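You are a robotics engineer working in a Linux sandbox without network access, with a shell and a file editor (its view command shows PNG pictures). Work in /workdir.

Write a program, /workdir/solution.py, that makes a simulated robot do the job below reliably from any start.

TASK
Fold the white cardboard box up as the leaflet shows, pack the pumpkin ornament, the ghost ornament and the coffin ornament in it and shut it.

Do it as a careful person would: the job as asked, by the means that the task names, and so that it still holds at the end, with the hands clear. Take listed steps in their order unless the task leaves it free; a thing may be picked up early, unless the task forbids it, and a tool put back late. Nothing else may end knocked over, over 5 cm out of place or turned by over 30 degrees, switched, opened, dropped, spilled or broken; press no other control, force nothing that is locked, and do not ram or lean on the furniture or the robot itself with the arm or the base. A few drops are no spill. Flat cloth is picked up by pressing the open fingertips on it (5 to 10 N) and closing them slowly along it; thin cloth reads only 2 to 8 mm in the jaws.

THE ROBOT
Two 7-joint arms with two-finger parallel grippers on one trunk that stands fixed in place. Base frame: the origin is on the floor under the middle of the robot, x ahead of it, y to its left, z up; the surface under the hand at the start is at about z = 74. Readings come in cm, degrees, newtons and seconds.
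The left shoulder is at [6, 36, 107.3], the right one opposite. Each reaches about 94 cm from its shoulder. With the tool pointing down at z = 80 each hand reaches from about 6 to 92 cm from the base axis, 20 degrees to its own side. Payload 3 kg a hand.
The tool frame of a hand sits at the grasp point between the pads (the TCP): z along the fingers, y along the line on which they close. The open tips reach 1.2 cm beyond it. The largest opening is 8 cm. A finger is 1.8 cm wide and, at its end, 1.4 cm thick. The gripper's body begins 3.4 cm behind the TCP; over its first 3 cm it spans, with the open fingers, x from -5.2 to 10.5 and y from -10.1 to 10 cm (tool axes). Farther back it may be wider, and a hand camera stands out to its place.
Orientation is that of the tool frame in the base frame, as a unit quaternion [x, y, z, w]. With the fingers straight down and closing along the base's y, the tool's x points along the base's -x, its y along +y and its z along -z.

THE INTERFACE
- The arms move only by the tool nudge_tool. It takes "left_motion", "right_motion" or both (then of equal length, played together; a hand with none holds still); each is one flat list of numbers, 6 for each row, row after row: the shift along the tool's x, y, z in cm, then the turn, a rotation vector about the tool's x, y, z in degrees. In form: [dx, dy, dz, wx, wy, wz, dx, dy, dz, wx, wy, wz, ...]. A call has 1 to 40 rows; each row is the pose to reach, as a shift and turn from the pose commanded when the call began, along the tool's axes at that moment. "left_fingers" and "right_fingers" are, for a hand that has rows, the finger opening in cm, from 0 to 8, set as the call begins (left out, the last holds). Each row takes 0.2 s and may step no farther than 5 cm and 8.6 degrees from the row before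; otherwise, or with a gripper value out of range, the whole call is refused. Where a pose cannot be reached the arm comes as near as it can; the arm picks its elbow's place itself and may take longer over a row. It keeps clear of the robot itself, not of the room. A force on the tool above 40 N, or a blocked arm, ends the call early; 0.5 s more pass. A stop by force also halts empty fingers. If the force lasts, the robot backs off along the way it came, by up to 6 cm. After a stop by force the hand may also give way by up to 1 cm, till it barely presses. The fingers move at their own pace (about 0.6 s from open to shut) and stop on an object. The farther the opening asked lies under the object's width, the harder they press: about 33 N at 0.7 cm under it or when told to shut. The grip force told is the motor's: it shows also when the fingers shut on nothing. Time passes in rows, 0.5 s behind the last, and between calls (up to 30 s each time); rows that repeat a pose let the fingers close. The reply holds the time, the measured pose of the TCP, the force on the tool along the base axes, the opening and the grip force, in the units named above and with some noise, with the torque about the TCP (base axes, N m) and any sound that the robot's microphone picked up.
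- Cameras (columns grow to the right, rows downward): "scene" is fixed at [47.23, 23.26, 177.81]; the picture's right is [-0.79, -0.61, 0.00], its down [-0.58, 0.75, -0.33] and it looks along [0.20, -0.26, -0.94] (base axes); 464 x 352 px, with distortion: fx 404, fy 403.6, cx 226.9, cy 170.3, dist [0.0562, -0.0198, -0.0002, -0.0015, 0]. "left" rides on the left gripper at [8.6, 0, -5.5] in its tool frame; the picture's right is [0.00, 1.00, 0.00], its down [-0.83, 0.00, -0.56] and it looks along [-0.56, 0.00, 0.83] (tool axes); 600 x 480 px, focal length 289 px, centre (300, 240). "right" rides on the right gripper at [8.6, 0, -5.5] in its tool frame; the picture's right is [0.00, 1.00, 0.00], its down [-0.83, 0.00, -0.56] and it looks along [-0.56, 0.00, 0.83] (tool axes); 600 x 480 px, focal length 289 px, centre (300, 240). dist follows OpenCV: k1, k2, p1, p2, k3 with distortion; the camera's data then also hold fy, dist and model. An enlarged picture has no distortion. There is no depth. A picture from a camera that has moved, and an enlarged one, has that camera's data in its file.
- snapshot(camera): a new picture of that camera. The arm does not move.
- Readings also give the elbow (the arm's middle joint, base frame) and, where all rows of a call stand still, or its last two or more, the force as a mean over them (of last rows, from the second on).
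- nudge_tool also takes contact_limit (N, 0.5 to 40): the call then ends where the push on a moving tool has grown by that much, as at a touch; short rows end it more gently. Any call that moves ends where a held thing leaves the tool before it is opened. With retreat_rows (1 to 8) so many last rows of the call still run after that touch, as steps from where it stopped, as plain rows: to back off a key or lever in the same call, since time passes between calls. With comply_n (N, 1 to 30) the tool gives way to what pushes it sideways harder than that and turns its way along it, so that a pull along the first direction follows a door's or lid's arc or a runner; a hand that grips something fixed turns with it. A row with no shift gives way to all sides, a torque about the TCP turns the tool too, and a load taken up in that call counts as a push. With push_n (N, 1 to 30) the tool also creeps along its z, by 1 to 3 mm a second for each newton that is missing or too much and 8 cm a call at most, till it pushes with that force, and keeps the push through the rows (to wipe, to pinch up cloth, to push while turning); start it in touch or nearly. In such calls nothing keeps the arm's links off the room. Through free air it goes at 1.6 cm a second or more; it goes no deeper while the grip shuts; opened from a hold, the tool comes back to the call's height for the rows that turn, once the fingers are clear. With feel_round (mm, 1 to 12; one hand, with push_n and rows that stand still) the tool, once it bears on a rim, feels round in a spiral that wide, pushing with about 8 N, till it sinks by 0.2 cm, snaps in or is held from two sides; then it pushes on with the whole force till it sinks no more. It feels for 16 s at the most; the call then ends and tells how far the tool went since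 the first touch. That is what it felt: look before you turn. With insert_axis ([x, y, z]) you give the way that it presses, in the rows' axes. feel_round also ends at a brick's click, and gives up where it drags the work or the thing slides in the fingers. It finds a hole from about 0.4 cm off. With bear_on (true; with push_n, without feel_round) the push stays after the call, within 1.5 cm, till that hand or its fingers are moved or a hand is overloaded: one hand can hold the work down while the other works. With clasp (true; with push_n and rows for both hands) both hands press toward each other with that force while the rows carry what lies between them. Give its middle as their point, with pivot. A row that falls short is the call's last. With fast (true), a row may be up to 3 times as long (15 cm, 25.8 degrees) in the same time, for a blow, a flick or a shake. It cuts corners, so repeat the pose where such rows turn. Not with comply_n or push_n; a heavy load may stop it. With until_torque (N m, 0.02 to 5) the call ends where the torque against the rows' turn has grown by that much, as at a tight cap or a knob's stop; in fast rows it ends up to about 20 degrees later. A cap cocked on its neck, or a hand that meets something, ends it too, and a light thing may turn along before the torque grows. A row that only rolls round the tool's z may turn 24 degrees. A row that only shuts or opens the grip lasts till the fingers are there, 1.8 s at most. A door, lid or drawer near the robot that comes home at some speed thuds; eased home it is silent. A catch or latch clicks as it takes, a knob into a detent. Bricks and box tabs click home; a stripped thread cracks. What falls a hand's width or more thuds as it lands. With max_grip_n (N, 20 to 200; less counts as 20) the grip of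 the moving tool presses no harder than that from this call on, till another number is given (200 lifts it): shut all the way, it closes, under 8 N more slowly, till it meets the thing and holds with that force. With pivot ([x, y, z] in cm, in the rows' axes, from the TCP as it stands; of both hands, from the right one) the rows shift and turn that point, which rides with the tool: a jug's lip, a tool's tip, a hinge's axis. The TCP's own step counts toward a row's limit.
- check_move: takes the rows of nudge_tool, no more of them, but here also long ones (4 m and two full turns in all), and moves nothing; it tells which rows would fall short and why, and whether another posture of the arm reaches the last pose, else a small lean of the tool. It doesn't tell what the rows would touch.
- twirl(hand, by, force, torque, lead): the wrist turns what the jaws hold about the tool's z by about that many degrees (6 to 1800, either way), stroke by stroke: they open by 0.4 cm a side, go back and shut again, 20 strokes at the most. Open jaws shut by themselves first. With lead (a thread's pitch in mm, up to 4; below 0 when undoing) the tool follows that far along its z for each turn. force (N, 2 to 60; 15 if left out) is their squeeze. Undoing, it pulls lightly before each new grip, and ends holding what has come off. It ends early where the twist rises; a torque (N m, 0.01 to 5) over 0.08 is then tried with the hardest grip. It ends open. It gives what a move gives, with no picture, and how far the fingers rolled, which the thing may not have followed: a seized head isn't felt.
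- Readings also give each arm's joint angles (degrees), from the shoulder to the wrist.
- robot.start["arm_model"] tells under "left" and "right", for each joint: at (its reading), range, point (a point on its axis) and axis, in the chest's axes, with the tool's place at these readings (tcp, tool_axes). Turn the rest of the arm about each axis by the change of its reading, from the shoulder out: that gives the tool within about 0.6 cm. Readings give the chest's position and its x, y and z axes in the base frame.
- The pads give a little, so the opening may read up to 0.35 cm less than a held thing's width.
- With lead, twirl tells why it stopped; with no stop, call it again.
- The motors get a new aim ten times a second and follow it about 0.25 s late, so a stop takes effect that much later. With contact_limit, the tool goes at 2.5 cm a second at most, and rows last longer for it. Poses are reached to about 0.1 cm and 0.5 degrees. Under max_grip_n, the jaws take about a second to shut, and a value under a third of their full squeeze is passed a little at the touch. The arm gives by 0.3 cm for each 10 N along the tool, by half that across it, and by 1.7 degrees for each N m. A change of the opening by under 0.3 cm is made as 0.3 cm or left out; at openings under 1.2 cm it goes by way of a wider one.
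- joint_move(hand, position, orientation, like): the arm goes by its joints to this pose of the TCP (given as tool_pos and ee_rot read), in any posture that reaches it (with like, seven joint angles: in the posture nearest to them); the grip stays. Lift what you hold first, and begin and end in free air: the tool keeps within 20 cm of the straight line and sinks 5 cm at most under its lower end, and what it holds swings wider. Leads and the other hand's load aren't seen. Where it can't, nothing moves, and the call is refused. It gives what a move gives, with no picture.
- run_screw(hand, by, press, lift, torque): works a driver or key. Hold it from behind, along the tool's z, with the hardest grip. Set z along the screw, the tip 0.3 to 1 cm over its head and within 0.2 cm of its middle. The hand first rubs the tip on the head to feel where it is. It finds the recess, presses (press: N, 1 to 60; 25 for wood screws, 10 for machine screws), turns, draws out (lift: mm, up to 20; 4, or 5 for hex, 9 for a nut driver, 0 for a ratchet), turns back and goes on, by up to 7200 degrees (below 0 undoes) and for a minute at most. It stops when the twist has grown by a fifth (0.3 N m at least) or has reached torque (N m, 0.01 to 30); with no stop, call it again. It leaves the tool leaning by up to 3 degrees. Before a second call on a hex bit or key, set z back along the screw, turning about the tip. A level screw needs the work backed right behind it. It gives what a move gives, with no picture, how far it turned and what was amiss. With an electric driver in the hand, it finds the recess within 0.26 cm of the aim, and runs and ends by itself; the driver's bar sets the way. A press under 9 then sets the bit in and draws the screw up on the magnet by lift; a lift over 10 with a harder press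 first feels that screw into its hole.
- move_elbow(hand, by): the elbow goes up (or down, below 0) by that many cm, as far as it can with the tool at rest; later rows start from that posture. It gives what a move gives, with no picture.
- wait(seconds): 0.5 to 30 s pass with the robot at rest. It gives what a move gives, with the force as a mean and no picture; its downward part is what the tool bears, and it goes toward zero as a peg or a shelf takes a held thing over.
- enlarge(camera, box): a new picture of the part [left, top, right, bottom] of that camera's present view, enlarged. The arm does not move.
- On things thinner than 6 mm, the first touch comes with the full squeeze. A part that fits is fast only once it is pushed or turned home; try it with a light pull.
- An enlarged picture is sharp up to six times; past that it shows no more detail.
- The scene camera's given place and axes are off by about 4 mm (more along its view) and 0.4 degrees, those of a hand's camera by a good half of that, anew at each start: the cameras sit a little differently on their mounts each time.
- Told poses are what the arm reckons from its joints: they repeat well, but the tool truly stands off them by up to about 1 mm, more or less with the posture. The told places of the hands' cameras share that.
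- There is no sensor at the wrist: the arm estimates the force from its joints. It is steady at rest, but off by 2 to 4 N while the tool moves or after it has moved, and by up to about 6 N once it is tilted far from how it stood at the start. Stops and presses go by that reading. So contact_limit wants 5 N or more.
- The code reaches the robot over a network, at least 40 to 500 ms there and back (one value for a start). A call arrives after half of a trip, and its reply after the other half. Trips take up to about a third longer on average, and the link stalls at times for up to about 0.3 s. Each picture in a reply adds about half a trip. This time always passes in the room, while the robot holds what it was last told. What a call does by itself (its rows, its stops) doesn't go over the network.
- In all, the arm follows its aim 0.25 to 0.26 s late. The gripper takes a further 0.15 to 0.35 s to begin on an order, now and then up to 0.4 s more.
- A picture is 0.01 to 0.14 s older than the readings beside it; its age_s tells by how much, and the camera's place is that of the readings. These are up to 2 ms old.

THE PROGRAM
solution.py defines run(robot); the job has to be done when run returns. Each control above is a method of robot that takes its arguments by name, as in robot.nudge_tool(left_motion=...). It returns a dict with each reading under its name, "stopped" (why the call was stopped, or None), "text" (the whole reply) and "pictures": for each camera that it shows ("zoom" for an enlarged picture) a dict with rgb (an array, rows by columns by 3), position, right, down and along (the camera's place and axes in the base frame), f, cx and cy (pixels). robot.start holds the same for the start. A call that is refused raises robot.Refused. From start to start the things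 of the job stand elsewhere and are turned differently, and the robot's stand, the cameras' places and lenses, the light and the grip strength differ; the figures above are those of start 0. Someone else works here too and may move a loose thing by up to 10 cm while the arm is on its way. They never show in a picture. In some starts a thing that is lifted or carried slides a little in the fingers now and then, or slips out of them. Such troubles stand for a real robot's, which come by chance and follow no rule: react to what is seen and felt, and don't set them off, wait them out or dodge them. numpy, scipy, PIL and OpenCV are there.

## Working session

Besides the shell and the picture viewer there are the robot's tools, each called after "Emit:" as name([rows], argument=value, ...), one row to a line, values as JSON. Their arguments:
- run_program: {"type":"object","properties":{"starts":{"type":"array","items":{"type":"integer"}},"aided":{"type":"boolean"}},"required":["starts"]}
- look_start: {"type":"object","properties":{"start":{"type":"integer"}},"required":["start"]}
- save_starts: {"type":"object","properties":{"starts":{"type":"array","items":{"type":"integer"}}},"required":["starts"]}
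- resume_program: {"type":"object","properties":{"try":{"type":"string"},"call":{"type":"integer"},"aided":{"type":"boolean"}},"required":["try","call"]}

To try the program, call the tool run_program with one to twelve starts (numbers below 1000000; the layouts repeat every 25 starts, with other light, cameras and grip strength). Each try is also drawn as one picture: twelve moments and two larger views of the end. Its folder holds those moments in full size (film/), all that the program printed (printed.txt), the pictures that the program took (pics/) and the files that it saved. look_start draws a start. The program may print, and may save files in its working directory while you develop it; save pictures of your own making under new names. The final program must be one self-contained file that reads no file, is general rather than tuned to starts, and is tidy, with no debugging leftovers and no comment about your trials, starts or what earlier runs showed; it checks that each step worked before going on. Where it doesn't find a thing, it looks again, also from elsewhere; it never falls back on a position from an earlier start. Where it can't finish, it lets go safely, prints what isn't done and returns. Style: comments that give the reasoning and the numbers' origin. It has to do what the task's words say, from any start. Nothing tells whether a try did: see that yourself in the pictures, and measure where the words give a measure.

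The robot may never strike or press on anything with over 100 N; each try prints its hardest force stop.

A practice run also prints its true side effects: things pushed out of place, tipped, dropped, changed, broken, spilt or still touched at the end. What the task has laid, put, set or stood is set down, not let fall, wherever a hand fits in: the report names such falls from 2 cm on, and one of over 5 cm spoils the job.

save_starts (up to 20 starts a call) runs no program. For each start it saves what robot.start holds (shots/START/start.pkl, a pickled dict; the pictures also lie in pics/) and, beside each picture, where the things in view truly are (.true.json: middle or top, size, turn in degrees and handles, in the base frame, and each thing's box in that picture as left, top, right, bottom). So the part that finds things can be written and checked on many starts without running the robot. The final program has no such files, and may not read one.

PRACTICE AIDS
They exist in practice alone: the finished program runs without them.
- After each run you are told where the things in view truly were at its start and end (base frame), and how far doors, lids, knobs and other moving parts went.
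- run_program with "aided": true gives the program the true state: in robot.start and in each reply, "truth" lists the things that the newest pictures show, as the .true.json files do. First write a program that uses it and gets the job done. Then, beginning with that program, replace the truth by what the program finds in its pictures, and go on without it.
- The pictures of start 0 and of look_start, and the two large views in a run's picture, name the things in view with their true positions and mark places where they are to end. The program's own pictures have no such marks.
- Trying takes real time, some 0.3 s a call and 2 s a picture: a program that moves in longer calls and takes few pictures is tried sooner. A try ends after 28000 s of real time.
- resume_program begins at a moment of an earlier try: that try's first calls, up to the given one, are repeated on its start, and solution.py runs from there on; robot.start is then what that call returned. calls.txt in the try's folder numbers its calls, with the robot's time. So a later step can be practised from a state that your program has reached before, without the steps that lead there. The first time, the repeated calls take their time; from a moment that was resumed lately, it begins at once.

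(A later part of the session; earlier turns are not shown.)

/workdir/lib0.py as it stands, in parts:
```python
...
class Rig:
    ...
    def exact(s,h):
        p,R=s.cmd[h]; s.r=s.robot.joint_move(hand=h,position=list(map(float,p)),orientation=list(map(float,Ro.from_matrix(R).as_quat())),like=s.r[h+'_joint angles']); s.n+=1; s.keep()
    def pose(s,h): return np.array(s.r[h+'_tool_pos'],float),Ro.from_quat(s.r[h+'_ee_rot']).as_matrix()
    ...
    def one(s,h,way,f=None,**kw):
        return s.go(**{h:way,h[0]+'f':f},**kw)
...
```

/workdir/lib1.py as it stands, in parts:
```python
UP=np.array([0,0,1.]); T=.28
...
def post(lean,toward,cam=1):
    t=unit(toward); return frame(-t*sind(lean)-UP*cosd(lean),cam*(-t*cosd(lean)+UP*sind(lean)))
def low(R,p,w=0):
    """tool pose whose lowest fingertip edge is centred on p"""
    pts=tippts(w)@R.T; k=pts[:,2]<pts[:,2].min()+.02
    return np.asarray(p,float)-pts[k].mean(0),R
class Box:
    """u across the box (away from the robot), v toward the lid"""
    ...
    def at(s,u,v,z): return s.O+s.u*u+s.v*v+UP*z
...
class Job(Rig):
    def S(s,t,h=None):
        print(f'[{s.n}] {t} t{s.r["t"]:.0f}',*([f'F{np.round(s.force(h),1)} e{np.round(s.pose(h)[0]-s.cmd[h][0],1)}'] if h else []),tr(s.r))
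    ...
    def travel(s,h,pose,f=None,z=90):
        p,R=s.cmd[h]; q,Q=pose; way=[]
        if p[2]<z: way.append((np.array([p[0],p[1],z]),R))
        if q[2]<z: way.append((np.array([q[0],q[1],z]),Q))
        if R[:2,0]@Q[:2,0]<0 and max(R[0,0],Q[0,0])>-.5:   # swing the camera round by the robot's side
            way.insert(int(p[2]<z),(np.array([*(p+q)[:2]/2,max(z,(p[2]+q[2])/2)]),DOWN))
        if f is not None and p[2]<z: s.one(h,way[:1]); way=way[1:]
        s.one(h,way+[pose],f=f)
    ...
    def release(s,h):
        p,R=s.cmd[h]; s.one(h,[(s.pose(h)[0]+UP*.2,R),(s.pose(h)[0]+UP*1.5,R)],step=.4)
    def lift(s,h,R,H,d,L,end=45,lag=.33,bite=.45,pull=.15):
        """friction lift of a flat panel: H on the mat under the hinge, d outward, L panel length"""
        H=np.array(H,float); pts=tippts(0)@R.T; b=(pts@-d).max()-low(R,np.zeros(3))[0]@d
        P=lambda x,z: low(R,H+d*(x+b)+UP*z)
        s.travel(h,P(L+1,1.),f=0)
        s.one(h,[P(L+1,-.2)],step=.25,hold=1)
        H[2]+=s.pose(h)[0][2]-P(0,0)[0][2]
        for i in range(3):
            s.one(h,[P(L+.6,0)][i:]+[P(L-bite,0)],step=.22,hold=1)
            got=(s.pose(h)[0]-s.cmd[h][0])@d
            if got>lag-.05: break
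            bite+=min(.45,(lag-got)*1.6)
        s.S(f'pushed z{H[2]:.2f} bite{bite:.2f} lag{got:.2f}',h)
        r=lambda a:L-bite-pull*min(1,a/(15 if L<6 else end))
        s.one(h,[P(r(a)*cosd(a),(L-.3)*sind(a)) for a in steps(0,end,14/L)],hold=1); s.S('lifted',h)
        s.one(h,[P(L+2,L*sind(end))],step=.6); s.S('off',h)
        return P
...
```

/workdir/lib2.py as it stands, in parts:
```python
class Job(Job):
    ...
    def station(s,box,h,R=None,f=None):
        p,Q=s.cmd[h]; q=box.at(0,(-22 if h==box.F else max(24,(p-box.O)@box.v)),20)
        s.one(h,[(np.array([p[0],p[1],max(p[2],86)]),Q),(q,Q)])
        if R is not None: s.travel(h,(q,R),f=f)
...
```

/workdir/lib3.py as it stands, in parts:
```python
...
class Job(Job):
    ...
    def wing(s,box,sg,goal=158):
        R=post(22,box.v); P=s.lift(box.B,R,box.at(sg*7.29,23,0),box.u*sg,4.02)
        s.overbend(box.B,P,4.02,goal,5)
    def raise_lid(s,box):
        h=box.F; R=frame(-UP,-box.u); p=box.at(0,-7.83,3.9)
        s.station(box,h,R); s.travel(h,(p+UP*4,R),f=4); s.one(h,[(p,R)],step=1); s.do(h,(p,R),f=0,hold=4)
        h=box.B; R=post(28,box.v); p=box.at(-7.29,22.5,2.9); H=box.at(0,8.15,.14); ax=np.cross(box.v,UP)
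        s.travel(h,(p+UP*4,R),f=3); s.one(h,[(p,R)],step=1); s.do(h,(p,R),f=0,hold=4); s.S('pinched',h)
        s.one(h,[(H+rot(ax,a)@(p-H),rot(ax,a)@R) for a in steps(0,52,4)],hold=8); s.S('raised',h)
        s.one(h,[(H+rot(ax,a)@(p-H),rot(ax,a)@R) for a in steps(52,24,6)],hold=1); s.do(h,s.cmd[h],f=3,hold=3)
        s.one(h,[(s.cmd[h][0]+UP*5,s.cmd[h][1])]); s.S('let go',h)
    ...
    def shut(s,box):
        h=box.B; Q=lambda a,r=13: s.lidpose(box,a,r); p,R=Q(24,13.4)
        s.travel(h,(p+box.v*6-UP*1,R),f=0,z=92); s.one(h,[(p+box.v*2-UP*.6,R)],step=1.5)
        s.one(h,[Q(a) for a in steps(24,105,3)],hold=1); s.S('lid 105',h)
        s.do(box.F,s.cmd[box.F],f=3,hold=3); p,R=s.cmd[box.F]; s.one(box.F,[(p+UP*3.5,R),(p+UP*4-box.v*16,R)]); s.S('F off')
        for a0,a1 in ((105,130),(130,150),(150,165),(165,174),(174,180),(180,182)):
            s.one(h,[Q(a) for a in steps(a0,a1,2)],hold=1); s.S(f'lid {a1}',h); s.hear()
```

```bash
cd /workdir && cat lib2.py lib3.py mk.py last.sh && cat e11.py e14.py e16.py e19.py
```

```text
class Job(Job):
    def edge(s,h,R,H,d,L,lag,bite):
        H=np.array(H,float); pts=tippts(0)@R.T; b=(pts@-d).max()-low(R,np.zeros(3))[0]@d
        P=lambda x,z: low(R,H+d*(x+b)+UP*z)
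        s.travel(h,P(L+1,1.),f=0)
        s.one(h,[P(L+1,-.2)],step=.25,hold=1)
        H[2]+=s.pose(h)[0][2]-P(0,0)[0][2]
        for i in range(3):
            s.one(h,[P(L+.6,0)][i:]+[P(L-bite,0)],step=.22,hold=1)
            got=(s.pose(h)[0]-s.cmd[h][0])@d
            if got>lag-.05: break
            bite+=min(.45,(lag-got)*1.6)
        s.S(f'pushed z{H[2]:.2f} bite{bite:.2f} lag{got:.2f}',h)
        return P,bite
    def jaw(s,box,x,z,tilt,w,back=0,u=0):
        R=frame(box.v*sind(tilt)-UP*cosd(tilt),-box.u)
        return box.at(u,x-8.15,z)-(box.v*cosd(tilt)+UP*sind(tilt))*(w/2+back)-R[:,2]*1.18,R
    def wall_up(s,box):
        h=box.F; C=lambda x,z,t: s.jaw(box,x,z,t,0,1.38)
        s.station(box,h,C(0,0,-6)[1]); s.lift(h,C(0,0,-6)[1],box.at(0,-13.06,0),-box.v,5.39,lag=.27,bite=.42)
        def E(x,z,t=25):
            R=post(t,-box.v); return box.at(0,x-8.15,z)-R@[.9,0,1.18],R
        s.one(h,[E(-11.3,4,0),E(-11.3,1,0)],step=1.5); s.one(h,[E(-11.2,.25,0)],step=.3)
        for way in ([(-10.1,.35,3),(-9.9,1.2,12),(-9.3,2.4,22),(-8,3.4)],[(-6.3,4.3),(-4.6,4.8),(-3.2,5.7),(-1.6,6.35)],[(0,6.5),(.7,6.5)]):
            s.one(h,[E(*p) for p in way],step=.5,turn=4,hold=1); s.S('sweep',h)
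        s.wait(3)
        s.one(h,[E(1.2,7.6),E(2.6,7.3),E(3.6,6.2)],step=.5,hold=6); s.S('over',h)
        s.one(h,[E(1,8),E(-3,9),E(-7,10)],step=1.2,hold=1); s.S('rest',h)
    def roll(s,box,u=-5):
        h=box.F; J=lambda *a: s.jaw(box,*a,u=u); w=4.6
        s.one(h,[J(-7.5,9,5,w),J(-6.5,7.4,5,w)],f=w)
        for way in ([(-2.3,7.4,15),(-.2,6.9,30),(1.6,6.6,36),(3.6,6.4,36)],[(3.1,6.2,36)],[(3.3,5.52,32)]):
            s.one(h,[J(*p,w) for p in way],step=.5,turn=3,hold=1); s.S(f'die {way[-1]}',h)
        for p in ((3.26,4.4,26,4.2),(3,3.6,20,3.6),(2.63,3,15,3),(2.8,1.3,3,3),(1.9,1.25,0,2.1)):
            s.do(h,J(*p),f=p[3],step=.35,turn=3,hold=2)
        s.S('rolled',h); s.do(box.B,(s.pose(box.B)[0]+UP*1.5,s.cmd[box.B][1]),step=.4)
        s.do(h,J(1.7,1.25,0,2.1),f=0,step=.2,hold=6); s.S(f'shut w{s.r[h+"_grip_width"]}',h)
        s.do(h,s.cmd[h],f=0,hold=2,max_grip_n=20)
        s.do(h,J(1.7,-.3,0,2.1),step=.15,hold=2); s.S('pressed',h)
        s.do(h,s.cmd[h],f=1.6,hold=5,max_grip_n=200); s.S('opened',h)
        s.do(h,J(1.7,2.5,0,2.1),step=.5); s.S('seated',h)
    def do(s,h,pose,**kw):
        s.strict=False
        for i in range(3):
            ok=s.one(h,[pose],**kw); s.hear()
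            if ok or 'held thing' not in (s.r['stopped'] or ''): break
        s.strict=True
        if not ok: raise SystemError('stop')
    def station(s,box,h,R=None,f=None):
        p,Q=s.cmd[h]; q=box.at(0,(-22 if h==box.F else max(24,(p-box.O)@box.v)),20)
        s.one(h,[(np.array([p[0],p[1],max(p[2],86)]),Q),(q,Q)])
        if R is not None: s.travel(h,(q,R),f=f)
    def hear(s):
        for l in s.r['text'].split('\n'):
            if l.startswith('heard'): print(l[:100])
    def square(s,box):
        R=post(0,-box.v,-1); p=box.at(0,-7.88,4.45+1.18)
        s.station(box,box.F,R); s.travel(box.F,(p+UP*2,R),f=8); s.release(box.B)
        s.one(box.F,[(p+UP*1.1,R)],step=.5); s.one(box.F,[(p+UP*.2,R)],step=.2,hold=1); s.S('ears down',box.F)
        s.one(box.F,[(p,R)],f=6.2,hold=5); s.S('drawn',box.F)
        s.palm(box.B,box,6.5,force=24,lean=30,near=True)
        s.one(box.F,[(p+UP*3,R)],step=1); s.S('squared')
def touch(R,H,d,a,r):
    """closed fingertip against the outer face of a panel at angle a; its nearest corner at radius r"""
    t=d*cosd(a)+UP*sind(a); n=d*sind(a)-UP*cosd(a); pts=tippts(0)@R.T; k=pts@n
    w=np.exp(-(k-k.min())/.12); c=w@pts/w.sum(); c=c+n*(k.min()-c@n)
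    return H+t*r+n*.14-c,R
class Job(Job):
    def shift(s,box,dv):
        h=box.F; s.do(h,s.cmd[h],f=0,hold=4); p,R=s.cmd[h]
        s.one(h,[(p+UP*.2,R),(p+UP*.2+box.v*dv,R),(p+box.v*dv,R)],step=1); s.do(h,s.cmd[h],f=3,hold=3); s.S('shifted')
    def flap(s,box,goal=163):
        h=box.B; R=frame(box.v*sind(6)-UP*cosd(6),-box.u); s.station(box,h,R)
        s.lift(h,R,box.at(-3.5,28.28,0),box.v,4.1)
        def E(x,z,t):
            R=post(t,box.v); return box.at(-3.5,28.28+x,z)-R@[.9,0,1.18],R
        s.one(h,[(s.cmd[h][0]+box.v*2+UP*2,R),E(7,4,0),E(5,1,0)],step=1.5); s.one(h,[E(4.8,.25,0)],step=.3)
        s.one(h,[E(3.9,.35,3),E(3.4,1.3,15),E(2.3,2.3,30)],step=.4,turn=4); s.S('flap',h)
        R=post(42,box.v); Q=lambda a: touch(R,box.at(-3.5,28.28,.14),box.v,a,3.1)
        s.one(h,[Q(a) for a in steps(50,goal,5)],turn=4,hold=2); s.S('bent',h); s.wait(5)
        s.one(h,[Q(a) for a in steps(goal,80,9)]+[(Q(80)[0]+UP*4,R)],hold=1); s.S('rest',h)
    def wing(s,box,sg,goal=158):
        R=post(22,box.v); P=s.lift(box.B,R,box.at(sg*7.29,23,0),box.u*sg,4.02)
        s.overbend(box.B,P,4.02,goal,5)
    def raise_lid(s,box):
        h=box.F; R=frame(-UP,-box.u); p=box.at(0,-7.83,3.9)
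        s.station(box,h,R); s.travel(h,(p+UP*4,R),f=4); s.one(h,[(p,R)],step=1); s.do(h,(p,R),f=0,hold=4)
        h=box.B; R=post(28,box.v); p=box.at(-7.29,22.5,2.9); H=box.at(0,8.15,.14); ax=np.cross(box.v,UP)
        s.travel(h,(p+UP*4,R),f=3); s.one(h,[(p,R)],step=1); s.do(h,(p,R),f=0,hold=4); s.S('pinched',h)
        s.one(h,[(H+rot(ax,a)@(p-H),rot(ax,a)@R) for a in steps(0,52,4)],hold=8); s.S('raised',h)
        s.one(h,[(H+rot(ax,a)@(p-H),rot(ax,a)@R) for a in steps(52,24,6)],hold=1); s.do(h,s.cmd[h],f=3,hold=3)
        s.one(h,[(s.cmd[h][0]+UP*5,s.cmd[h][1])]); s.S('let go',h)
    def lidpose(s,box,phi,r=13):
        bw=np.interp(phi,[24,45,70,100,130,145],[24,33,46,63,83,90])
        return touch(post(35,box.v),box.at(0,8.15+4.91*cosd(bw),.14+4.91*sind(bw)),box.v,phi,r)
    def shut(s,box):
        h=box.B; Q=lambda a,r=13: s.lidpose(box,a,r); p,R=Q(24,13.4)
        s.travel(h,(p+box.v*6-UP*1,R),f=0,z=92); s.one(h,[(p+box.v*2-UP*.6,R)],step=1.5)
        s.one(h,[Q(a) for a in steps(24,105,3)],hold=1); s.S('lid 105',h)
        s.do(box.F,s.cmd[box.F],f=3,hold=3); p,R=s.cmd[box.F]; s.one(box.F,[(p+UP*3.5,R),(p+UP*4-box.v*16,R)]); s.S('F off')
        for a0,a1 in ((105,130),(130,150),(150,165),(165,174),(174,180),(180,182)):
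            s.one(h,[Q(a) for a in steps(a0,a1,2)],hold=1); s.S(f'lid {a1}',h); s.hear()
import sys,json,glob,os
e=sys.argv[1]; CMD=None; N0=0
if len(sys.argv)>2:
    d=glob.glob(f'runs/{sys.argv[2]}*')[0]; N0=int(sys.argv[3])
    t=[float(l.split()[1]) for l in open(d+'/calls.txt') if l.split()[0]==str(N0)][0]
    if os.path.exists(d+'/cmds.jsonl'):
        L=[json.loads(l) for l in open(d+'/cmds.jsonl')]; L=[x for x in L if x['t']<t+.06]
        if L: CMD=L[-1]; print('cmd at',CMD['t'],'for',t)
    if not CMD: print('no cmd state')
open('solution.py','w').write(f'CMD={CMD}\nN0={N0}\n'+''.join(open(f).read() for f in ['lib0.py','lib1.py']+sorted(glob.glob('lib[2-9].py'))+[e+'.py']))
#!/bin/bash
cat $(ls -d /workdir/runs/* | tail -1)/log.txt | cut -c1-${1:-200}
def run(robot):
    g=Job(robot); box=truebox(g.r)
    g.press(box.B,post(45,box.v),box.at(0,11.8,T)); g.S('hold',box.B)
    g.side(box,-1)
    g.release(box.B); g.travel(box.B,PARK[box.B])
    g.carry(box.F,truebox(g.r),-1,Box((62,21.5),180))
    g.travel(box.F,(np.array([62,35,98.]),g.cmd[box.F][1])); g.snap('left')
def run(robot):
    g=Job(robot); box=truebox(g.r)
    g.press(box.B,post(45,box.v),box.at(0,11.8,T)); g.S('hold',box.B)
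    box=truebox(g.r)
    g.side(box,1)
    box=truebox(g.r)
    g.ear(box.F,box,1,-1); g.ear(box.F,box,-1,-1)
    g.release(box.B); g.travel(box.B,(box.at(0,22,16),g.cmd[box.B][1]))
    g.press(box.F,post(45,-box.v),box.at(0,-11.8,T)); g.S('hold',box.F)
    box=truebox(g.r)
    g.ear(box.B,box,1,1); g.ear(box.B,box,-1,1)
    g.release(box.F); g.travel(box.B,(box.at(0,22,16),g.cmd[box.B][1])); g.travel(box.F,(box.at(0,-14,18),post(20,-box.v))); g.snap('left'); g.S('end')
def run(robot):
    g=Job(robot); box=truebox(g.r); g.S('start')
    g.release(box.B); g.travel(box.B,(box.at(0,22,16),post(30,box.v))); g.exact(box.B); g.S('x',box.B); g.exact(box.F); g.S('x',box.F)
    g.palm(box.F,box,-5.5)
    box=truebox(g.r)
    g.ear(box.B,box,1,1,goal=160); g.ear(box.B,box,-1,1,goal=160)
    g.release(box.F); g.travel(box.B,(box.at(0,22,16),g.cmd[box.B][1])); g.travel(box.F,(box.at(0,-22,16),post(30,-box.v)))
    g.palm(box.B,box,5.5)
    box=truebox(g.r)
    g.ear(box.F,box,1,-1,goal=160); g.ear(box.F,box,-1,-1,goal=160)
    g.travel(box.F,(box.at(0,-18,14),post(30,-box.v))); g.snap('left'); g.S('end')
def run(robot):
    g=Job(robot); box=truebox(g.r); g.S('start')
    g.square(box); box=truebox(g.r); g.wall_up(box); g.roll(box)
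    g.station(box,box.B,post(20,box.v)); g.exact(box.B)
    g.shift(box,-7); box=truebox(g.r); g.station(box,box.F,post(38,-box.v)); g.exact(box.F); g.snap('right'); g.S('end')
    g.press(box.F,post(38,-box.v),box.at(0,17.5,T)); box=truebox(g.r)
    g.flap(box); g.wing(box,1); g.wing(box,-1)
    g.release(box.F)
```

View /workdir/start0/pics/000_scene.png

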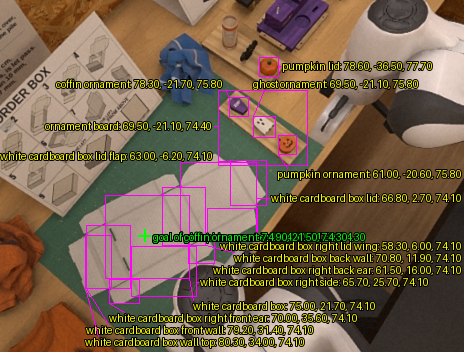

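```bash
cd /workdir && cat geo.py check.py && ls v runs/038_start0 runs/038_start0/pics && ./last.sh 160 | tail -40
```

```text
from lib0 import unit,rot,frame,DOWN,np,Ro,pickle
T=0.28
def mir(P): return [(-x,y) for x,y in P][::-1]
def sym(P): return P+mir(P)
SIDE=[(7.65,-7.88),(12.55,-7.88),(12.55,7.88),(7.65,7.88)]
FEAR=[(8.0,-7.88),(8.0,-13.8),(11.37,-13.8),(12.36,-11.82),(12.36,-7.88)]
BEAR=[(8.0,7.88),(12.36,7.88),(12.36,11.45),(11.37,13.43),(8.0,13.43)]
WING=[(7.29,13.7),(8.04,13.85),(8.85,14.38),(9.72,15.3),(10.53,16.6),(11.31,18.17),(11.31,26.03),(7.29,27.62)]
# name: parent, pivot, axis, outline
PANELS={'base':(None,None,None,sym([(7.65,-8.15),(7.65,8.15)])),
 'RS':('base',(7.65,0),(0,-1),SIDE),'LS':('base',(-7.65,0),(0,1),mir(SIDE)),
 'rfe':('RS',(0,-7.88),(-1,0),FEAR),'lfe':('LS',(0,-7.88),(-1,0),mir(FEAR)),
 'rbe':('RS',(0,7.88),(1,0),BEAR),'lbe':('LS',(0,7.88),(1,0),mir(BEAR)),
 'FW':('base',(0,-8.15),(-1,0),sym([(7.8,-13.06),(7.8,-8.15)])),
 'top':('FW',(0,-13.06),(-1,0),sym([(7.4,-13.7),(7.4,-13.06)])),
 'IW':('top',(0,-13.7),(-1,0),sym([(7.09,-18.45),(7.4,-13.7)])),
 'BW':('base',(0,8.15),(1,0),sym([(7.65,8.15),(7.65,13.06)])),
 'lid':('BW',(0,13.06),(1,0),sym([(7.29,13.06),(7.29,28.28)])),
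 'rw':('lid',(7.29,0),(0,-1),WING),'lw':('lid',(-7.29,0),(0,1),mir(WING)),
 'flap':('lid',(0,28.28),(1,0),sym([(6.71,28.28),(5.55,32.38)]))}
def panel_tf(A):
    out={}
    for n,(par,pv,ax,_) in PANELS.items():
        if par is None: out[n]=(np.eye(3),np.zeros(3)); continue
        R=rot([*ax,0],A.get(n,0)); p=np.array([*pv,T/2]); Rp,tp=out[par]
        out[n]=(Rp@R,Rp@(p-R@p)+tp)
    return out
def panel_pts(A):
    tf=panel_tf(A)
    return {n:np.array([(x,y,z) for z in (0,T) for x,y in PANELS[n][3]])@tf[n][0].T+tf[n][1] for n in PANELS}
def boxp(x,y,z): return np.array([(a,b,c) for a in x for b in y for c in z],float)
def hand_parts(w):
    P={}
    for s,n in ((1,'+'),(-1,'-')):
        P['tip'+n]=boxp((-.9,.9),(s*w/2,s*(w/2+1.38)),(-.65,1.18))
        P['fin'+n]=np.vstack([boxp((-.92,.92),(s*w/2,s*(w/2+1.5)),(-.65,)),boxp((-1.05,1.05),(s*w/2,s*(w/2+2.5)),(-2.3,-3.4))])
    P['body']=np.vstack([boxp((-1.7,1.7),(-9.3,9.3),(-3.4,)),boxp((-2.1,2.1),(-10.2,10.2),(-4.4,)),boxp((-2.6,2.6),(-9.6,9.6),(-10.5,)),boxp((-3.2,3.2),(-2,2),(-9.5,-10.5))])
    P['block']=boxp((-5.2,-2),(-1.8,1.8),(-8.1,-4.5))
    P['cam']=boxp((-1.25,1.25),(-1.25,1.25),(-1.25,1.25))@rot([0,1,0],-34).T+[9.1,0,-6.6]
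    P['stalk']=np.vstack([boxp((2.6,),(-.5,.5),(-10,-9)),boxp((8.5,),(-.5,.5),(-7.8,-6.8))])
    a=np.arange(8)*np.pi/4
    P['l7']=np.array([(4.6*np.cos(t),4.6*np.sin(t),z) for t in a for z in (-10.8,-17)])
    return P
AM=pickle.load(open('/workdir/shots/0/start.pkl','rb'))['arm_model']
def fk(h,q,full=False):
    m=AM[h]; R=np.eye(3); t=np.zeros(3); pts=[];axs=[]
    for i in range(7):
        p=np.array(m['point'][i])+[0,0,107.3]; a=np.array(m['axis'][i])
        pts.append(R@p+t); axs.append(R@a)
        Q=rot(a,q[i]-m['at'][i]); t=R@(p-Q@p)+t; R=R@Q
    p=R@(np.array(m['tcp'])+[0,0,107.3])+t; U,_,V=np.linalg.svd(np.array(m['tool_axes']).T); Rt=R@U@V
    return (p,Rt,np.array(pts),np.array(axs)) if full else (p,Rt)
def ik(h,p,R,q0=None,it=80):
    m=AM[h]; q=np.array(m['at'] if q0 is None else q0,float); lo,hi=np.array(m['range']).T
    for k in range(it):
        pc,Rc,pts,axs=fk(h,q,True)
        e=np.r_[p-pc,20*Ro.from_matrix(R@Rc.T).as_rotvec()]
        if np.linalg.norm(e)<.02: break
        J=np.vstack([np.cross(axs,pc-pts).T,20*axs.T])
        d=np.degrees(J.T@np.linalg.solve(J@J.T+4*np.eye(6),e)); d*=min(1,15/np.abs(d).max())
        q=np.clip(q+d,lo,hi)
    return q,np.linalg.norm(e)
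def arm_caps(h,q):
    p,R,pts,axs=fk(h,q,True); E,Wc=pts[3],pts[4]; f=unit(axs[4]); f=f*np.sign(f@(Wc-E)); a6=unit(axs[5])*(1 if h=='right' else -1)
    o=Wc-38.4*f; top=p-R[:,2]*20.7
    return {'fore':(o,o+f*13,6),'plate':(Wc-f*17+a6*6.5,Wc+a6*7.2,3.2),'wrist':(Wc-a6*1,Wc+a6*5.5,5),'l6':(top+R[:,2]*3,top-R[:,2]*4,4.8),'upper':(pts[0],E,6.5)}
from geo import *
from scipy.spatial import ConvexHull
from scipy.optimize import nnls
import cv2
def cdist(A,B):
    """distance between convex hulls (0 if they overlap)"""
    lb=np.linalg.norm(np.maximum(0,np.maximum(A.min(0)-B.max(0),B.min(0)-A.max(0))))
    if lb>4: return lb
    c=A.mean(0); M=np.zeros((5,len(A)+len(B))); M[:3]=np.vstack([A-c,c-B]).T; M[3,:len(A)]=1e3; M[4,len(A):]=1e3
    x,_=nnls(M,[0,0,0,1e3,1e3],maxiter=2000); return np.linalg.norm(M[:3]@x)
def placed(pose,w): return {n:P@pose[1].T+pose[0] for n,P in hand_parts(w).items()}
def segd(a,b,c,d):
    t=np.linspace(0,1,12)[:,None]; return np.linalg.norm((a+(b-a)*t)[:,None]-(c+(d-c)*t)[None],axis=2).min()
def clear(hands,A,lim=.5):
    """hands: {name:(pose in box frame,w)}; returns list of (dist,what) below lim"""
    PP=panel_pts(A); H={k:placed(*v) for k,v in hands.items()}; out=[]
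    for k,parts in H.items():
        for n,P in parts.items():
            if P[:,2].min()<lim: out.append((P[:,2].min(),f'{k}.{n}|mat'))
            for m,Q in PP.items():
                d=cdist(P,Q)
                if d<lim: out.append((d,f'{k}.{n}|{m}'))
    if len(H)==2:
        a,b=H
        for n,P in H[a].items():
            for m,Q in H[b].items():
                d=cdist(P,Q)
                if d<max(lim,1): out.append((d,f'{a}.{n}|{b}.{m}'))
    return out
def arms(O,B,poses,Q):
    """IK for {hand:pose in box frame}; Q holds last joints. returns text"""
    t='';C={}
    for h,(p,R) in poses.items():
        q,e=ik(h,O+B@p,B@R,Q.get(h)); Q[h]=q; lo,hi=np.array(AM[h]['range']).T; mg=np.minimum(q-lo,hi-q); mg[3]=min(mg[3],q[3]-27)
        t+=f'{h[0]}:'+(f'FAIL{e:.1f}' if e>.1 else 'ok')+f'(j{mg.argmin()+1}:{mg.min():.0f}) '; C[h]=arm_caps(h,q)
    if len(C)==2:
        d=min((segd(a[0],a[1],b[0],b[1])-a[2]-b[2],n+'|'+m) for n,a in C['left'].items() for m,b in C['right'].items()); t+=f'arm {d[0]:.1f} {d[1]}'
    return t
def fmt(c): return ' '.join(f'{n}:{d:.1f}' for d,n in sorted(c))
def draw(hands,A,az=30,el=25,size=420,span=40,c=(0,0,5)):
    v=np.array([np.cos(np.radians(el))*np.sin(np.radians(az)),-np.cos(np.radians(el))*np.cos(np.radians(az)),np.sin(np.radians(el))]); r=unit(np.cross([0,0,1],v)); u=np.cross(v,r)
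    im=np.full((size,size,3),255,np.uint8); zb=np.full((size,size),-1e9); items=[(P,(200,190,150)) for P in panel_pts(A).values()]
    for i,(k,hv) in enumerate(hands.items()): items+=[(P,((120,160,255),(255,130,130))[i]) for P in placed(*hv).values()]
    for P,col in items:
        h=ConvexHull(P); S=np.c_[((P-c)@r/span+.5)*size,(.5-(P-c)@u/span)*size,(P-c)@v]
        for s,eq in zip(h.simplices,h.equations):
            if eq[:3]@v<1e-3: continue
            m=np.zeros((size,size),np.uint8); cv2.fillConvexPoly(m,np.int32(S[s,:2]*16),1,shift=4); ys,xs=np.nonzero(m)
            co=np.linalg.lstsq(np.c_[S[s,:2],np.ones(3)],S[s,2],rcond=None)[0]; z=np.clip(co[0]*xs+co[1]*ys+co[2],S[s,2].min(),S[s,2].max()); k=z>zb[ys,xs]
            zb[ys[k],xs[k]]=z[k]; im[ys[k],xs[k]]=np.array(col)*(.6+.4*eq[:3]@unit(v+u*.8+r*.4))
    return im
runs/038_start0:
calls.txt
cmds.jsonl
film
film.png
log.txt
pics
printed.txt
solution.py

runs/038_start0/pics:
112_left.json
112_left.png
175_right.json
175_right.png

v:
a.png
b.png
[80] start t220 box[61.8,21.5,74.1]y-180t0 rbe=91 lbe=89 rfe=91 lfe=89 RS=85 LS=80
[86] ears down t234 F[-3.6  0.8 11.3] e[ 0.1 -0.1  0.5] box[62.1,21.6,74.2]y180t0 RS=86 LS=84
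[87] drawn t235 F[-1.8 -0.8  8.9] e[ 0.1 -0.   0.3] box[62.2,21.6,74.2]y180t0 RS=92 LS=92
[93] bear d1.78 F23 off[-0.08 -0.16 -0.35] t246 F[-3.4 -1.5 23.3] e[0.2 0.1 1.4] box[62.2,21.6,74.1]y180t0
[94] squared t247 
[99] pushed z74.02 bite0.42 lag0.22 t258 F[0.3 5.8 2.7] e[0.1 0.2 0.1] 
[100] lifted t262 F[1.4 6.5 2.4] e[0.1 0.3 0.2] box[62.2,21.5,74.1]y180t0 top=31 IW=15
[101] off t264 F[ 0.4 -2.1  0.5] e[-0.  -0.1 -0. ] top=11 IW=1
[104] sweep t272 F[0.7 2.1 0.5] e[ 0.  -0.   0.1] FW=11 top=26 IW=10
[105] sweep t276 F[ 0.   0.3 -0.2] e[ 0.  -0.   0.1] FW=70 top=22 IW=5
[106] sweep t278 F[ 1.6  1.3 -1.7] e[0.  0.  0.1] FW=90
[108] over t286 F[-1.1  5.3  4.7] e[0.1 0.2 0.3] box[62.3,21.5,74.1]y180t0 lfe=92 top=64 IW=11
[109] rest t288 F[-1.8 -2.2 -0.1] e[-0.  -0.   0.1] lfe=90 FW=51 top=32 IW=3
[111] die (3.6, 6.4, 36) t297 F[0.6 4.1 0.9] e[0.  0.  0.1] FW=90 top=62 IW=9
[112] die (3.1, 6.2, 36) t298 F[ 1.  -0.7  2. ] e[ 0.  -0.2  0.1] FW=87 top=67
[113] die (3.3, 5.52, 32) t300 F[ 0.6 -2.4  4.2] e[-0.  -0.1  0.1] top=77 IW=10
STOP stopped in row 4 (left hand): the held thing left the tool; 
[119] rolled t309 F[-0.2 -4.5  3.3] e[ 0.1 -0.  -0.1] box[62.2,21.8,74.1]y-180t0 rfe=90 RS=90 LS=90 FW=89 top=96 IW=64
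[121] shut w0.93 t312 F[ 1.2 -1.5  3.5] e[ 0.1  0.1 -0. ] box[62.2,21.4,74.2]y-180t0 RS=89 LS=89 FW=90 top=75 IW=105
heard: click, click
[123] pressed t317 F[-5.4 -1.  26.1] e[0.2 0.1 1. ] top=81 IW=100
[124] opened t319 F[-0.9 -1.7 -0.1] e[0.2 0.1 1. ] box[62.3,21.4,74.2]y-180t0 IW=98
[125] seated t321 F[ 0.8 -1.3  1. ] e[ 0.1  0.  -0.2] box[62.2,21.4,74.2]y-180t0 top=82
[131] shifted t337 box[62.1,28.3,74.2]y-180t0
[135] end t344 
[141] bear d1.37 F26 off[-0.03  0.02 -0.01] t356 F[ 0.6 -4.6 26.4] e[ 0.3 -0.1  1.4] 
[146] pushed z74.03 bite0.45 lag0.31 t368 F[-1.5 -4.3  0.6] e[ 0.  -0.3  0.1] 
[147] lifted t372 F[-2.7 -9.3  4.2] e[ 0.  -0.4  0.1] box[62.1,28.4,74.2]y-180t0 flap=43
[148] off t374 F[1.2 0.4 0.5] e[0. 0. 0.] flap=17
[151] flap t382 F[-0.8 -3.8 -0.7] e[ 0.  -0.   0.1] flap=48
[152] bent t388 F[-0.7 -1.   2.1] e[ 0.  -0.   0.1] flap=161
[154] rest t397 F[-1.7 -1.2 -0.4] e[ 0. -0.  0.] flap=95
[158] pushed z74.03 bite0.45 lag0.38 t405 F[7.7 1.3 0.4] e[ 0.4 -0.   0.3] box[62.2,28.4,74.2]y-180t0 lw=3
[159] lifted t408 F[ 6.6 -0.2  0.7] e[ 0.3 -0.1  0.2] box[62.2,28.4,74.2]y180t0 lw=44
[160] off t410 F[-0.4 -0.3  1.1] e[-0.1 -0.   0. ] lw=18
[162] bent t419 F[-0.4  0.7  4.4] e[-0.   0.1  0.4] lw=149
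[163] held t425 F[-0.6  0.6  3.7] e[-0.   0.1  0.4] lw=150
[164] rest t428 F[-1.5  0.3  0.6] e[-0.   0.   0.1] lw=88
SHORT ['right hand out of reach, approached as far as the arm can: row 2 (row 2: the arm would meet the other arm; short by 1.6 cm and 0.0 degrees)']
[166]  t=430.6 | l p[62.01 10.9  75.75] e[ 0.29 -0.09  1.36] 0.6d F[-2.4 -2.3 27.4] w0.0 | r p[67.32  5.76 89.98] e[18.91  0.07 13.55] 0.2d F[-0.3 -0.1 -0.3] w0
```

```bash
cd /workdir && cat > e20.py <<'EOF'
def run(robot):
    g=Job(robot); box=Box((62.2,28.4),180); g.S('start')
    R=post(22,box.v); p=g.cmd[box.B][0]
    g.one(box.B,[(np.array([p[0],p[1],82]),R),(box.at(9,30,8),post(30,box.v)),(box.at(-12,30,8),post(30,box.v)),(box.at(-12.5,23,8),R)])
    g.travel=lambda h,pose,f=None,z=82: Job.travel(g,h,pose,f,z)
    g.wing(box,-1,goal=168)
    del g.travel
    g.release(box.F); g.station(box,box.B,post(28,box.v)); g.exact(box.B); g.S('free')
    g.raise_lid(box)
    g.shut(box)
    g.one(box.B,[(g.cmd[box.B][0]+UP*8,g.cmd[box.B][1])],hold=10); g.S('end')
EOF
python3 mk.py e20 038_start0 164
```

```text
cmd at 427.7 for 427.7
```

Emit:
resume_program(try="038_start0", call=164, aided=true)

```text
start 0: the program crashed; ended at 463 s after 12 calls; force stops 0; side effects: none; picture: runs/039_start0/film.png
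truly, at the start (base frame, cm): white cardboard box middle [75.0, 21.7, 74.1], turned 157.0 degrees; pumpkin ornament middle [61.0, -20.6, 75.8], turned -94.0 degrees; white cardboard box inside top [74.9, 21.5, 74.3], turned 157.0 degrees; ghost ornament middle [69.5, -21.1, 75.8], turned -94.0 degrees; coffin ornament middle [78.3, -21.7, 75.8], turned -94.0 degrees; white cardboard box right back ear middle [61.5, 16.0, 74.1], turned to 0.0 degrees (shut 90.0, open 0.0); white cardboard box right side middle [65.7, 25.7, 74.1], turned to -0.0 degrees (shut 90.0, open 0.0); white cardboard box right lid wing middle [58.3, 6.0, 74.1], turned to 0.0 degrees (shut 90.0, open 0.0); white cardboard box lid flap middle [63.0, -6.2, 74.1], turned to 0.0 degrees (shut 90.0, open 0.0); ornament board middle [69.5, -21.1, 74.4], turned -94.0 degrees; white cardboard box right front ear middle [70.0, 35.6, 74.1], turned to -0.0 degrees (shut 90.0, open 0.0); white cardboard box back wall middle [70.8, 11.9, 74.1], turned to -0.0 degrees (shut 90.0, open 0.0); white cardboard box lid middle [66.8, 2.7, 74.1], turned to 0.0 degrees (shut 90.0, open 0.0); white cardboard box front wall middle [79.2, 31.4, 74.1], turned to -0.0 degrees (shut 90.0, open 0.0); pumpkin lid middle [78.6, -36.5, 77.7], turned -90.0 degrees; white cardboard box wall top middle [80.3, 34.0, 74.1], turned to -0.0 degrees (shut 90.0, open 0.0)
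truly, at the end (base frame, cm): white cardboard box middle [62.2, 28.5, 74.2], turned -180.0 degrees; pumpkin ornament middle [61.0, -20.6, 75.8], turned -94.0 degrees; white cardboard box inside top [62.2, 28.3, 74.3], turned -180.0 degrees; ghost ornament middle [69.5, -21.1, 75.8], turned -94.0 degrees; coffin ornament middle [78.3, -21.7, 75.8], turned -94.0 degrees; white cardboard box lid middle [62.3, 7.8, 74.1], turned to 0.0 degrees (shut 90.0, open 0.0); white cardboard box left lid wing middle [69.5, 7.4, 76.0], turned to 87.6 degrees (shut 90.0, open 0.0); white cardboard box right lid wing middle [53.2, 7.4, 74.3], turned to 3.3 degrees (shut 90.0, open 0.0); white cardboard box lid flap middle [62.3, 0.3, 76.1], turned to 94.9 degrees (shut 90.0, open 0.0); white cardboard box right side middle [54.5, 28.5, 76.6], turned to 88.8 degrees (shut 90.0, open 0.0); white cardboard box left side middle [69.9, 28.5, 76.6], turned to 88.8 degrees (shut 90.0, open 0.0); white cardboard box inner wall middle [62.2, 36.0, 76.7], turned to 97.4 degrees (shut 90.0, open 0.0); white cardboard box wall top middle [62.2, 36.3, 79.1], turned to 81.6 degrees (shut 90.0, open 0.0); white cardboard box front wall middle [62.2, 36.7, 76.6], turned to 89.5 degrees (shut 90.0, open 0.0); white cardboard box right front ear middle [57.5, 36.3, 76.7], turned to 89.6 degrees (shut 90.0, open 0.0); white cardboard box left front ear middle [67.0, 36.3, 76.7], turned to 89.6 degrees (shut 90.0, open 0.0)
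truly, parts that move: white cardboard box right back ear turns from 90 (shut) to 0 (open) degrees: 0 at the start, 0 to 91.4 on the way, 90.9 at the end; white cardboard box right side turns from 90 (shut) to 0 (open) degrees: -0 at the start, -0 to 92 on the way, 88.8 at the end; white cardboard box right lid wing turns from 90 (shut) to 0 (open) degrees: 0 at the start, 0 to 3.3 on the way, 3.3 at the end; white cardboard box lid flap turns from 90 (shut) to 0 (open) degrees: 0 at the start, 0 to 161.6 on the way, 94.9 at the end; white cardboard box right front ear turns from 90 (shut) to 0 (open) degrees: -0 at the start, -0 to 91.4 on the way, 89.6 at the end; white cardboard box back wall turns from 90 (shut) to 0 (open) degrees: -0 at the start, -0.1 to -0 on the way, -0 at the end; white cardboard box lid turns from 90 (shut) to 0 (open) degrees: 0 at the start, 0 to 0.1 on the way, 0 at the end; white cardboard box front wall turns from 90 (shut) to 0 (open) degrees: -0 at the start, -0 to 90.6 on the way, 89.5 at the end
Traceback (most recent call last):
  File "solution.py", line 320, in run
    g.release(box.F); g.station(box,box.B,post(28,box.v)); g.exact(box.B); g.S('free')
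                      ~~~~~~~~~^^^^^^^^^^^^^^^^^^^^^^^^^^
  File "solution.py", line 261, in station
    s.one(h,[(np.array([p[0],p[1],max(p[2],86)]),Q),(q,Q)])
    ~~~~~^^^^^^^^^^^^^^^^^^^^^^^^^^^^^^^^^^^^^^^^^^^^^^^^^^
  File "solution.py", line 67, in one
    return s.go(**{h:way,h[0]+'f':f},**kw)
           ~~~~^^^^^^^^^^^^^^^^^^^^^^^^^^^
  File "solution.py", line 60, in go
    if s.strict: s.show(); raise SystemError('short')
                           ^^^^^^^^^^^^^^^^^^^^^^^^^^
SystemError: short
```

```bash
cd /workdir && ./last.sh 220
```

```text
[164] start t428 box[62.2,28.4,74.2]y180t0 rbe=91 lbe=89 RS=89 LS=89 lw=88 flap=95 top=82 IW=98
[168] pushed z73.82 bite0.45 lag1.13 t436 F[-26.6  -7.   10.1] e[-1.1  0.   0.1] 
[169] lifted t440 F[-0.2 -1.8 -0.8] e[0.  0.  0.1] 
[170] off t442 F[-1.1  0.6  0.7] e[ 0. -0.  0.] 
[172] bent t451 F[-1.3 -0.5 -0.1] e[-0.  0.  0.] box[62.3,28.5,74.2]y-180t0 rw=3
[173] held t456 F[-1.5 -0.4  0. ] e[-0.  0.  0.] 
[174] rest t459 F[-0.8  0.   0.5] e[0.  0.  0.1] 
SHORT ['right hand out of reach, approached as far as the arm can: row 3 (row 3: the arm would meet the other arm; short by 1.2 cm and 0.0 degrees)']
[176]  t=463.0 | l p[62.16 10.91 77.31] e[-0.03 -0.05  0.05] 0.1d F[-1.8 -0.9 -1.1] w0.0 | r p[53.38  5.6  87.28] e[-8.82  1.2  -6.72] 0.2d F[-0.8 -0.9 -0.2] w0.0
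```

```bash
cd /workdir
python3 - <<'EOF'
import re
s=open('lib1.py').read()
s=s.replace("def lift(s,h,R,H,d,L,end=45,lag=.33,bite=.45,pull=.15):","def lift(s,h,R,H,d,L,end=45,lag=.33,bite=.45,pull=.15,z0=None):")
s=s.replace("""        s.one(h,[P(L+1,-.2)],step=.25,hold=1)
        H[2]+=s.pose(h)[0][2]-P(0,0)[0][2]
""","""        s.one(h,[P(L+1,-.2 if z0 is None else z0)],step=.25,hold=1)
        H[2]+=s.pose(h)[0][2]-P(0,0)[0][2]
""")
open('lib1.py','w').write(s)
s=open('lib3.py').read()
s=s.replace("def wing(s,box,sg,goal=158):","def wing(s,box,sg,goal=158,z0=None):").replace("box.u*sg,4.02)\n","box.u*sg,4.02,z0=z0)\n")
open('lib3.py','w').write(s)
EOF
cat > e20.py <<'EOF'
def run(robot):
    g=Job(robot); box=Box((62.2,28.4),180); g.S('start')
    R=post(22,box.v); p=g.cmd[box.B][0]
    g.one(box.B,[(np.array([p[0],p[1],82]),R),(box.at(9,30,8),post(30,box.v)),(box.at(-12,30,8),post(30,box.v)),(box.at(-12.5,23,8),R)])
    g.travel=lambda h,pose,f=None,z=82: Job.travel(g,h,pose,f,z)
    g.wing(box,-1,goal=168,z0=0)
    del g.travel
    g.release(box.F); g.station(box,box.F); g.station(box,box.B,post(28,box.v)); g.exact(box.B); g.S('free')
    g.raise_lid(box)
    g.shut(box)
    g.one(box.B,[(g.cmd[box.B][0]+UP*8,g.cmd[box.B][1])],hold=10); g.S('end')
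EOF
python3 mk.py e20 038_start0 164
```

```text
cmd at 427.7 for 427.7
```

Emit:
resume_program(try="038_start0", call=164, aided=true)

```text
start 0: the program crashed; ended at 488 s after 24 calls; force stops 0; side effects: order box front is still touched; order box inner is still touched; order box right dust is still touched; picture: runs/040_start0/film.png
truly, at the start (base frame, cm): white cardboard box middle [75.0, 21.7, 74.1], turned 157.0 degrees; pumpkin ornament middle [61.0, -20.6, 75.8], turned -94.0 degrees; white cardboard box inside top [74.9, 21.5, 74.3], turned 157.0 degrees; ghost ornament middle [69.5, -21.1, 75.8], turned -94.0 degrees; coffin ornament middle [78.3, -21.7, 75.8], turned -94.0 degrees; white cardboard box right back ear middle [61.5, 16.0, 74.1], turned to 0.0 degrees (shut 90.0, open 0.0); white cardboard box right side middle [65.7, 25.7, 74.1], turned to -0.0 degrees (shut 90.0, open 0.0); white cardboard box right lid wing middle [58.3, 6.0, 74.1], turned to 0.0 degrees (shut 90.0, open 0.0); white cardboard box lid flap middle [63.0, -6.2, 74.1], turned to 0.0 degrees (shut 90.0, open 0.0); ornament board middle [69.5, -21.1, 74.4], turned -94.0 degrees; white cardboard box right front ear middle [70.0, 35.6, 74.1], turned to -0.0 degrees (shut 90.0, open 0.0); white cardboard box back wall middle [70.8, 11.9, 74.1], turned to -0.0 degrees (shut 90.0, open 0.0); white cardboard box lid middle [66.8, 2.7, 74.1], turned to 0.0 degrees (shut 90.0, open 0.0); white cardboard box front wall middle [79.2, 31.4, 74.1], turned to -0.0 degrees (shut 90.0, open 0.0); pumpkin lid middle [78.6, -36.5, 77.7], turned -90.0 degrees; white cardboard box wall top middle [80.3, 34.0, 74.1], turned to -0.0 degrees (shut 90.0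, open 0.0)
truly, at the end (base frame, cm): white cardboard box middle [62.2, 28.5, 74.3], turned 180.0 degrees; pumpkin ornament middle [61.0, -20.6, 75.8], turned -94.0 degrees; ghost ornament middle [69.5, -21.1, 75.8], turned -94.0 degrees; coffin ornament middle [78.3, -21.7, 75.8], turned -94.0 degrees; white cardboard box right lid wing middle [54.9, 12.4, 84.7], turned to 89.5 degrees (shut 90.0, open 0.0); white cardboard box lid middle [62.1, 11.2, 83.2], turned to 6.3 degrees (shut 90.0, open 0.0); white cardboard box lid flap middle [62.1, 7.5, 89.9], turned to 94.9 degrees (shut 90.0, open 0.0); white cardboard box left side middle [69.9, 28.5, 76.8], turned to 88.9 degrees (shut 90.0, open 0.0); white cardboard box back wall middle [62.1, 18.4, 76.1], turned to 38.4 degrees (shut 90.0, open 0.0); white cardboard box left lid wing middle [69.4, 12.3, 84.7], turned to 87.6 degrees (shut 90.0, open 0.0); white cardboard box left back ear middle [67.1, 20.6, 77.0], turned to 88.7 degrees (shut 90.0, open 0.0); folded orange t-shirt middle [70.6, 54.5, 77.1], turned -89.0 degrees; folded orange t-shirt middle [71.6, 54.9, 75.0], turned -91.0 degrees; orange t-shirt middle [97.3, 47.6, 77.2], its own corners (two of the hem, then the upper outer ends) [[105.2, 48.0, 74.1], [98.0, 47.2, 74.1], [92.4, 57.4, 74.1], [102.8, 39.9, 74.1]], the middle of its top edge [88.9, 49.8, 74.5], 20% lying open; ornament board middle [69.5, -21.1, 74.4], turned -94.0 degrees
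truly, parts that move: white cardboard box right back ear turns from 90 (shut) to 0 (open) degrees: 0 at the start, 0 to 0 on the way, 0 at the end; white cardboard box right side turns from 90 (shut) to 0 (open) degrees: -0 at the start, -0 to 88.9 on the way, 88.9 at the end; white cardboard box right lid wing turns from 90 (shut) to 0 (open) degrees: 0 at the start, 0 to 160.6 on the way, 89.5 at the end; white cardboard box lid flap turns from 90 (shut) to 0 (open) degrees: 0 at the start, 0 to 94.9 on the way, 94.9 at the end; white cardboard box right front ear turns from 90 (shut) to 0 (open) degrees: -0 at the start, -0 to -0 on the way, -0 at the end; white cardboard box back wall turns from 90 (shut) to 0 (open) degrees: -0 at the start, -0 to 38.4 on the way, 38.4 at the end; white cardboard box lid turns from 90 (shut) to 0 (open) degrees: 0 at the start, 0 to 7.1 on the way, 6.3 at the end; white cardboard box front wall turns from 90 (shut) to 0 (open) degrees: -0 at the start, -0 to 90.5 on the way, 90.5 at the end
Traceback (most recent call last):
  File "solution.py", line 321, in run
    g.raise_lid(box)
    ~~~~~~~~~~~^^^^^
  File "solution.py", line 300, in raise_lid
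    s.one(h,[(H+rot(ax,a)@(p-H),rot(ax,a)@R) for a in steps(0,52,4)],hold=8); s.S('raised',h)
    ~~~~~^^^^^^^^^^^^^^^^^^^^^^^^^^^^^^^^^^^^^^^^^^^^^^^^^^^^^^^^^^^^^^^^^^^
  File "solution.py", line 67, in one
    return s.go(**{h:way,h[0]+'f':f},**kw)
           ~~~~^^^^^^^^^^^^^^^^^^^^^^^^^^^
  File "solution.py", line 60, in go
    if s.strict: s.show(); raise SystemError('short')
                           ^^^^^^^^^^^^^^^^^^^^^^^^^^
SystemError: short
```

```bash
cd /workdir && ./last.sh 220
```

```text
[164] start t428 box[62.2,28.4,74.2]y180t0 RS=89 LS=89 lw=88 flap=95 FW=90 top=82 IW=98
[168] pushed z74.01 bite0.45 lag0.40 t436 F[-10.5  -3.3   2.2] e[-0.4  0.   0. ] box[62.3,28.4,74.2]y180t0
[169] lifted t439 F[-11.3  -5.3   1.4] e[-0.4  0.  -0. ] rw=39
[170] off t441 F[-0.9  0.9  1.2] e[0. 0. 0.] rw=15
[172] bent t450 F[0.4 1.5 4.5] e[0.2 0.1 0.4] rw=160
[173] held t456 F[0.4 1.4 4. ] e[0.2 0.1 0.4] 
[174] rest t459 F[-1.   0.1  0.7] e[0. 0. 0.] rw=94
[179] free t470 box[62.2,28.5,74.2]y180t0
[187] pinched t485 F[0.1 0.5 0.8] e[-0.   0.1 -0. ] box[62.2,28.4,74.2]y180t0 rw=90 IW=98
SHORT ['right hand out of reach, approached as far as the arm can: row 12 (row 12: the arm would meet the other arm; short by 0.6 cm and 3.0 degrees)']
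[188]  t=487.9 | l p[62.18 36.35 77.94] e[-0.02  0.12  0.04] 0.3d F[-0.7  1.2  1.1] w0.95 | r p[54.86 12.07 86.29] e[-0.05 -1.52 -0.86] 6.0d F[ 0.3 -0.3  0.2] w0.28
```

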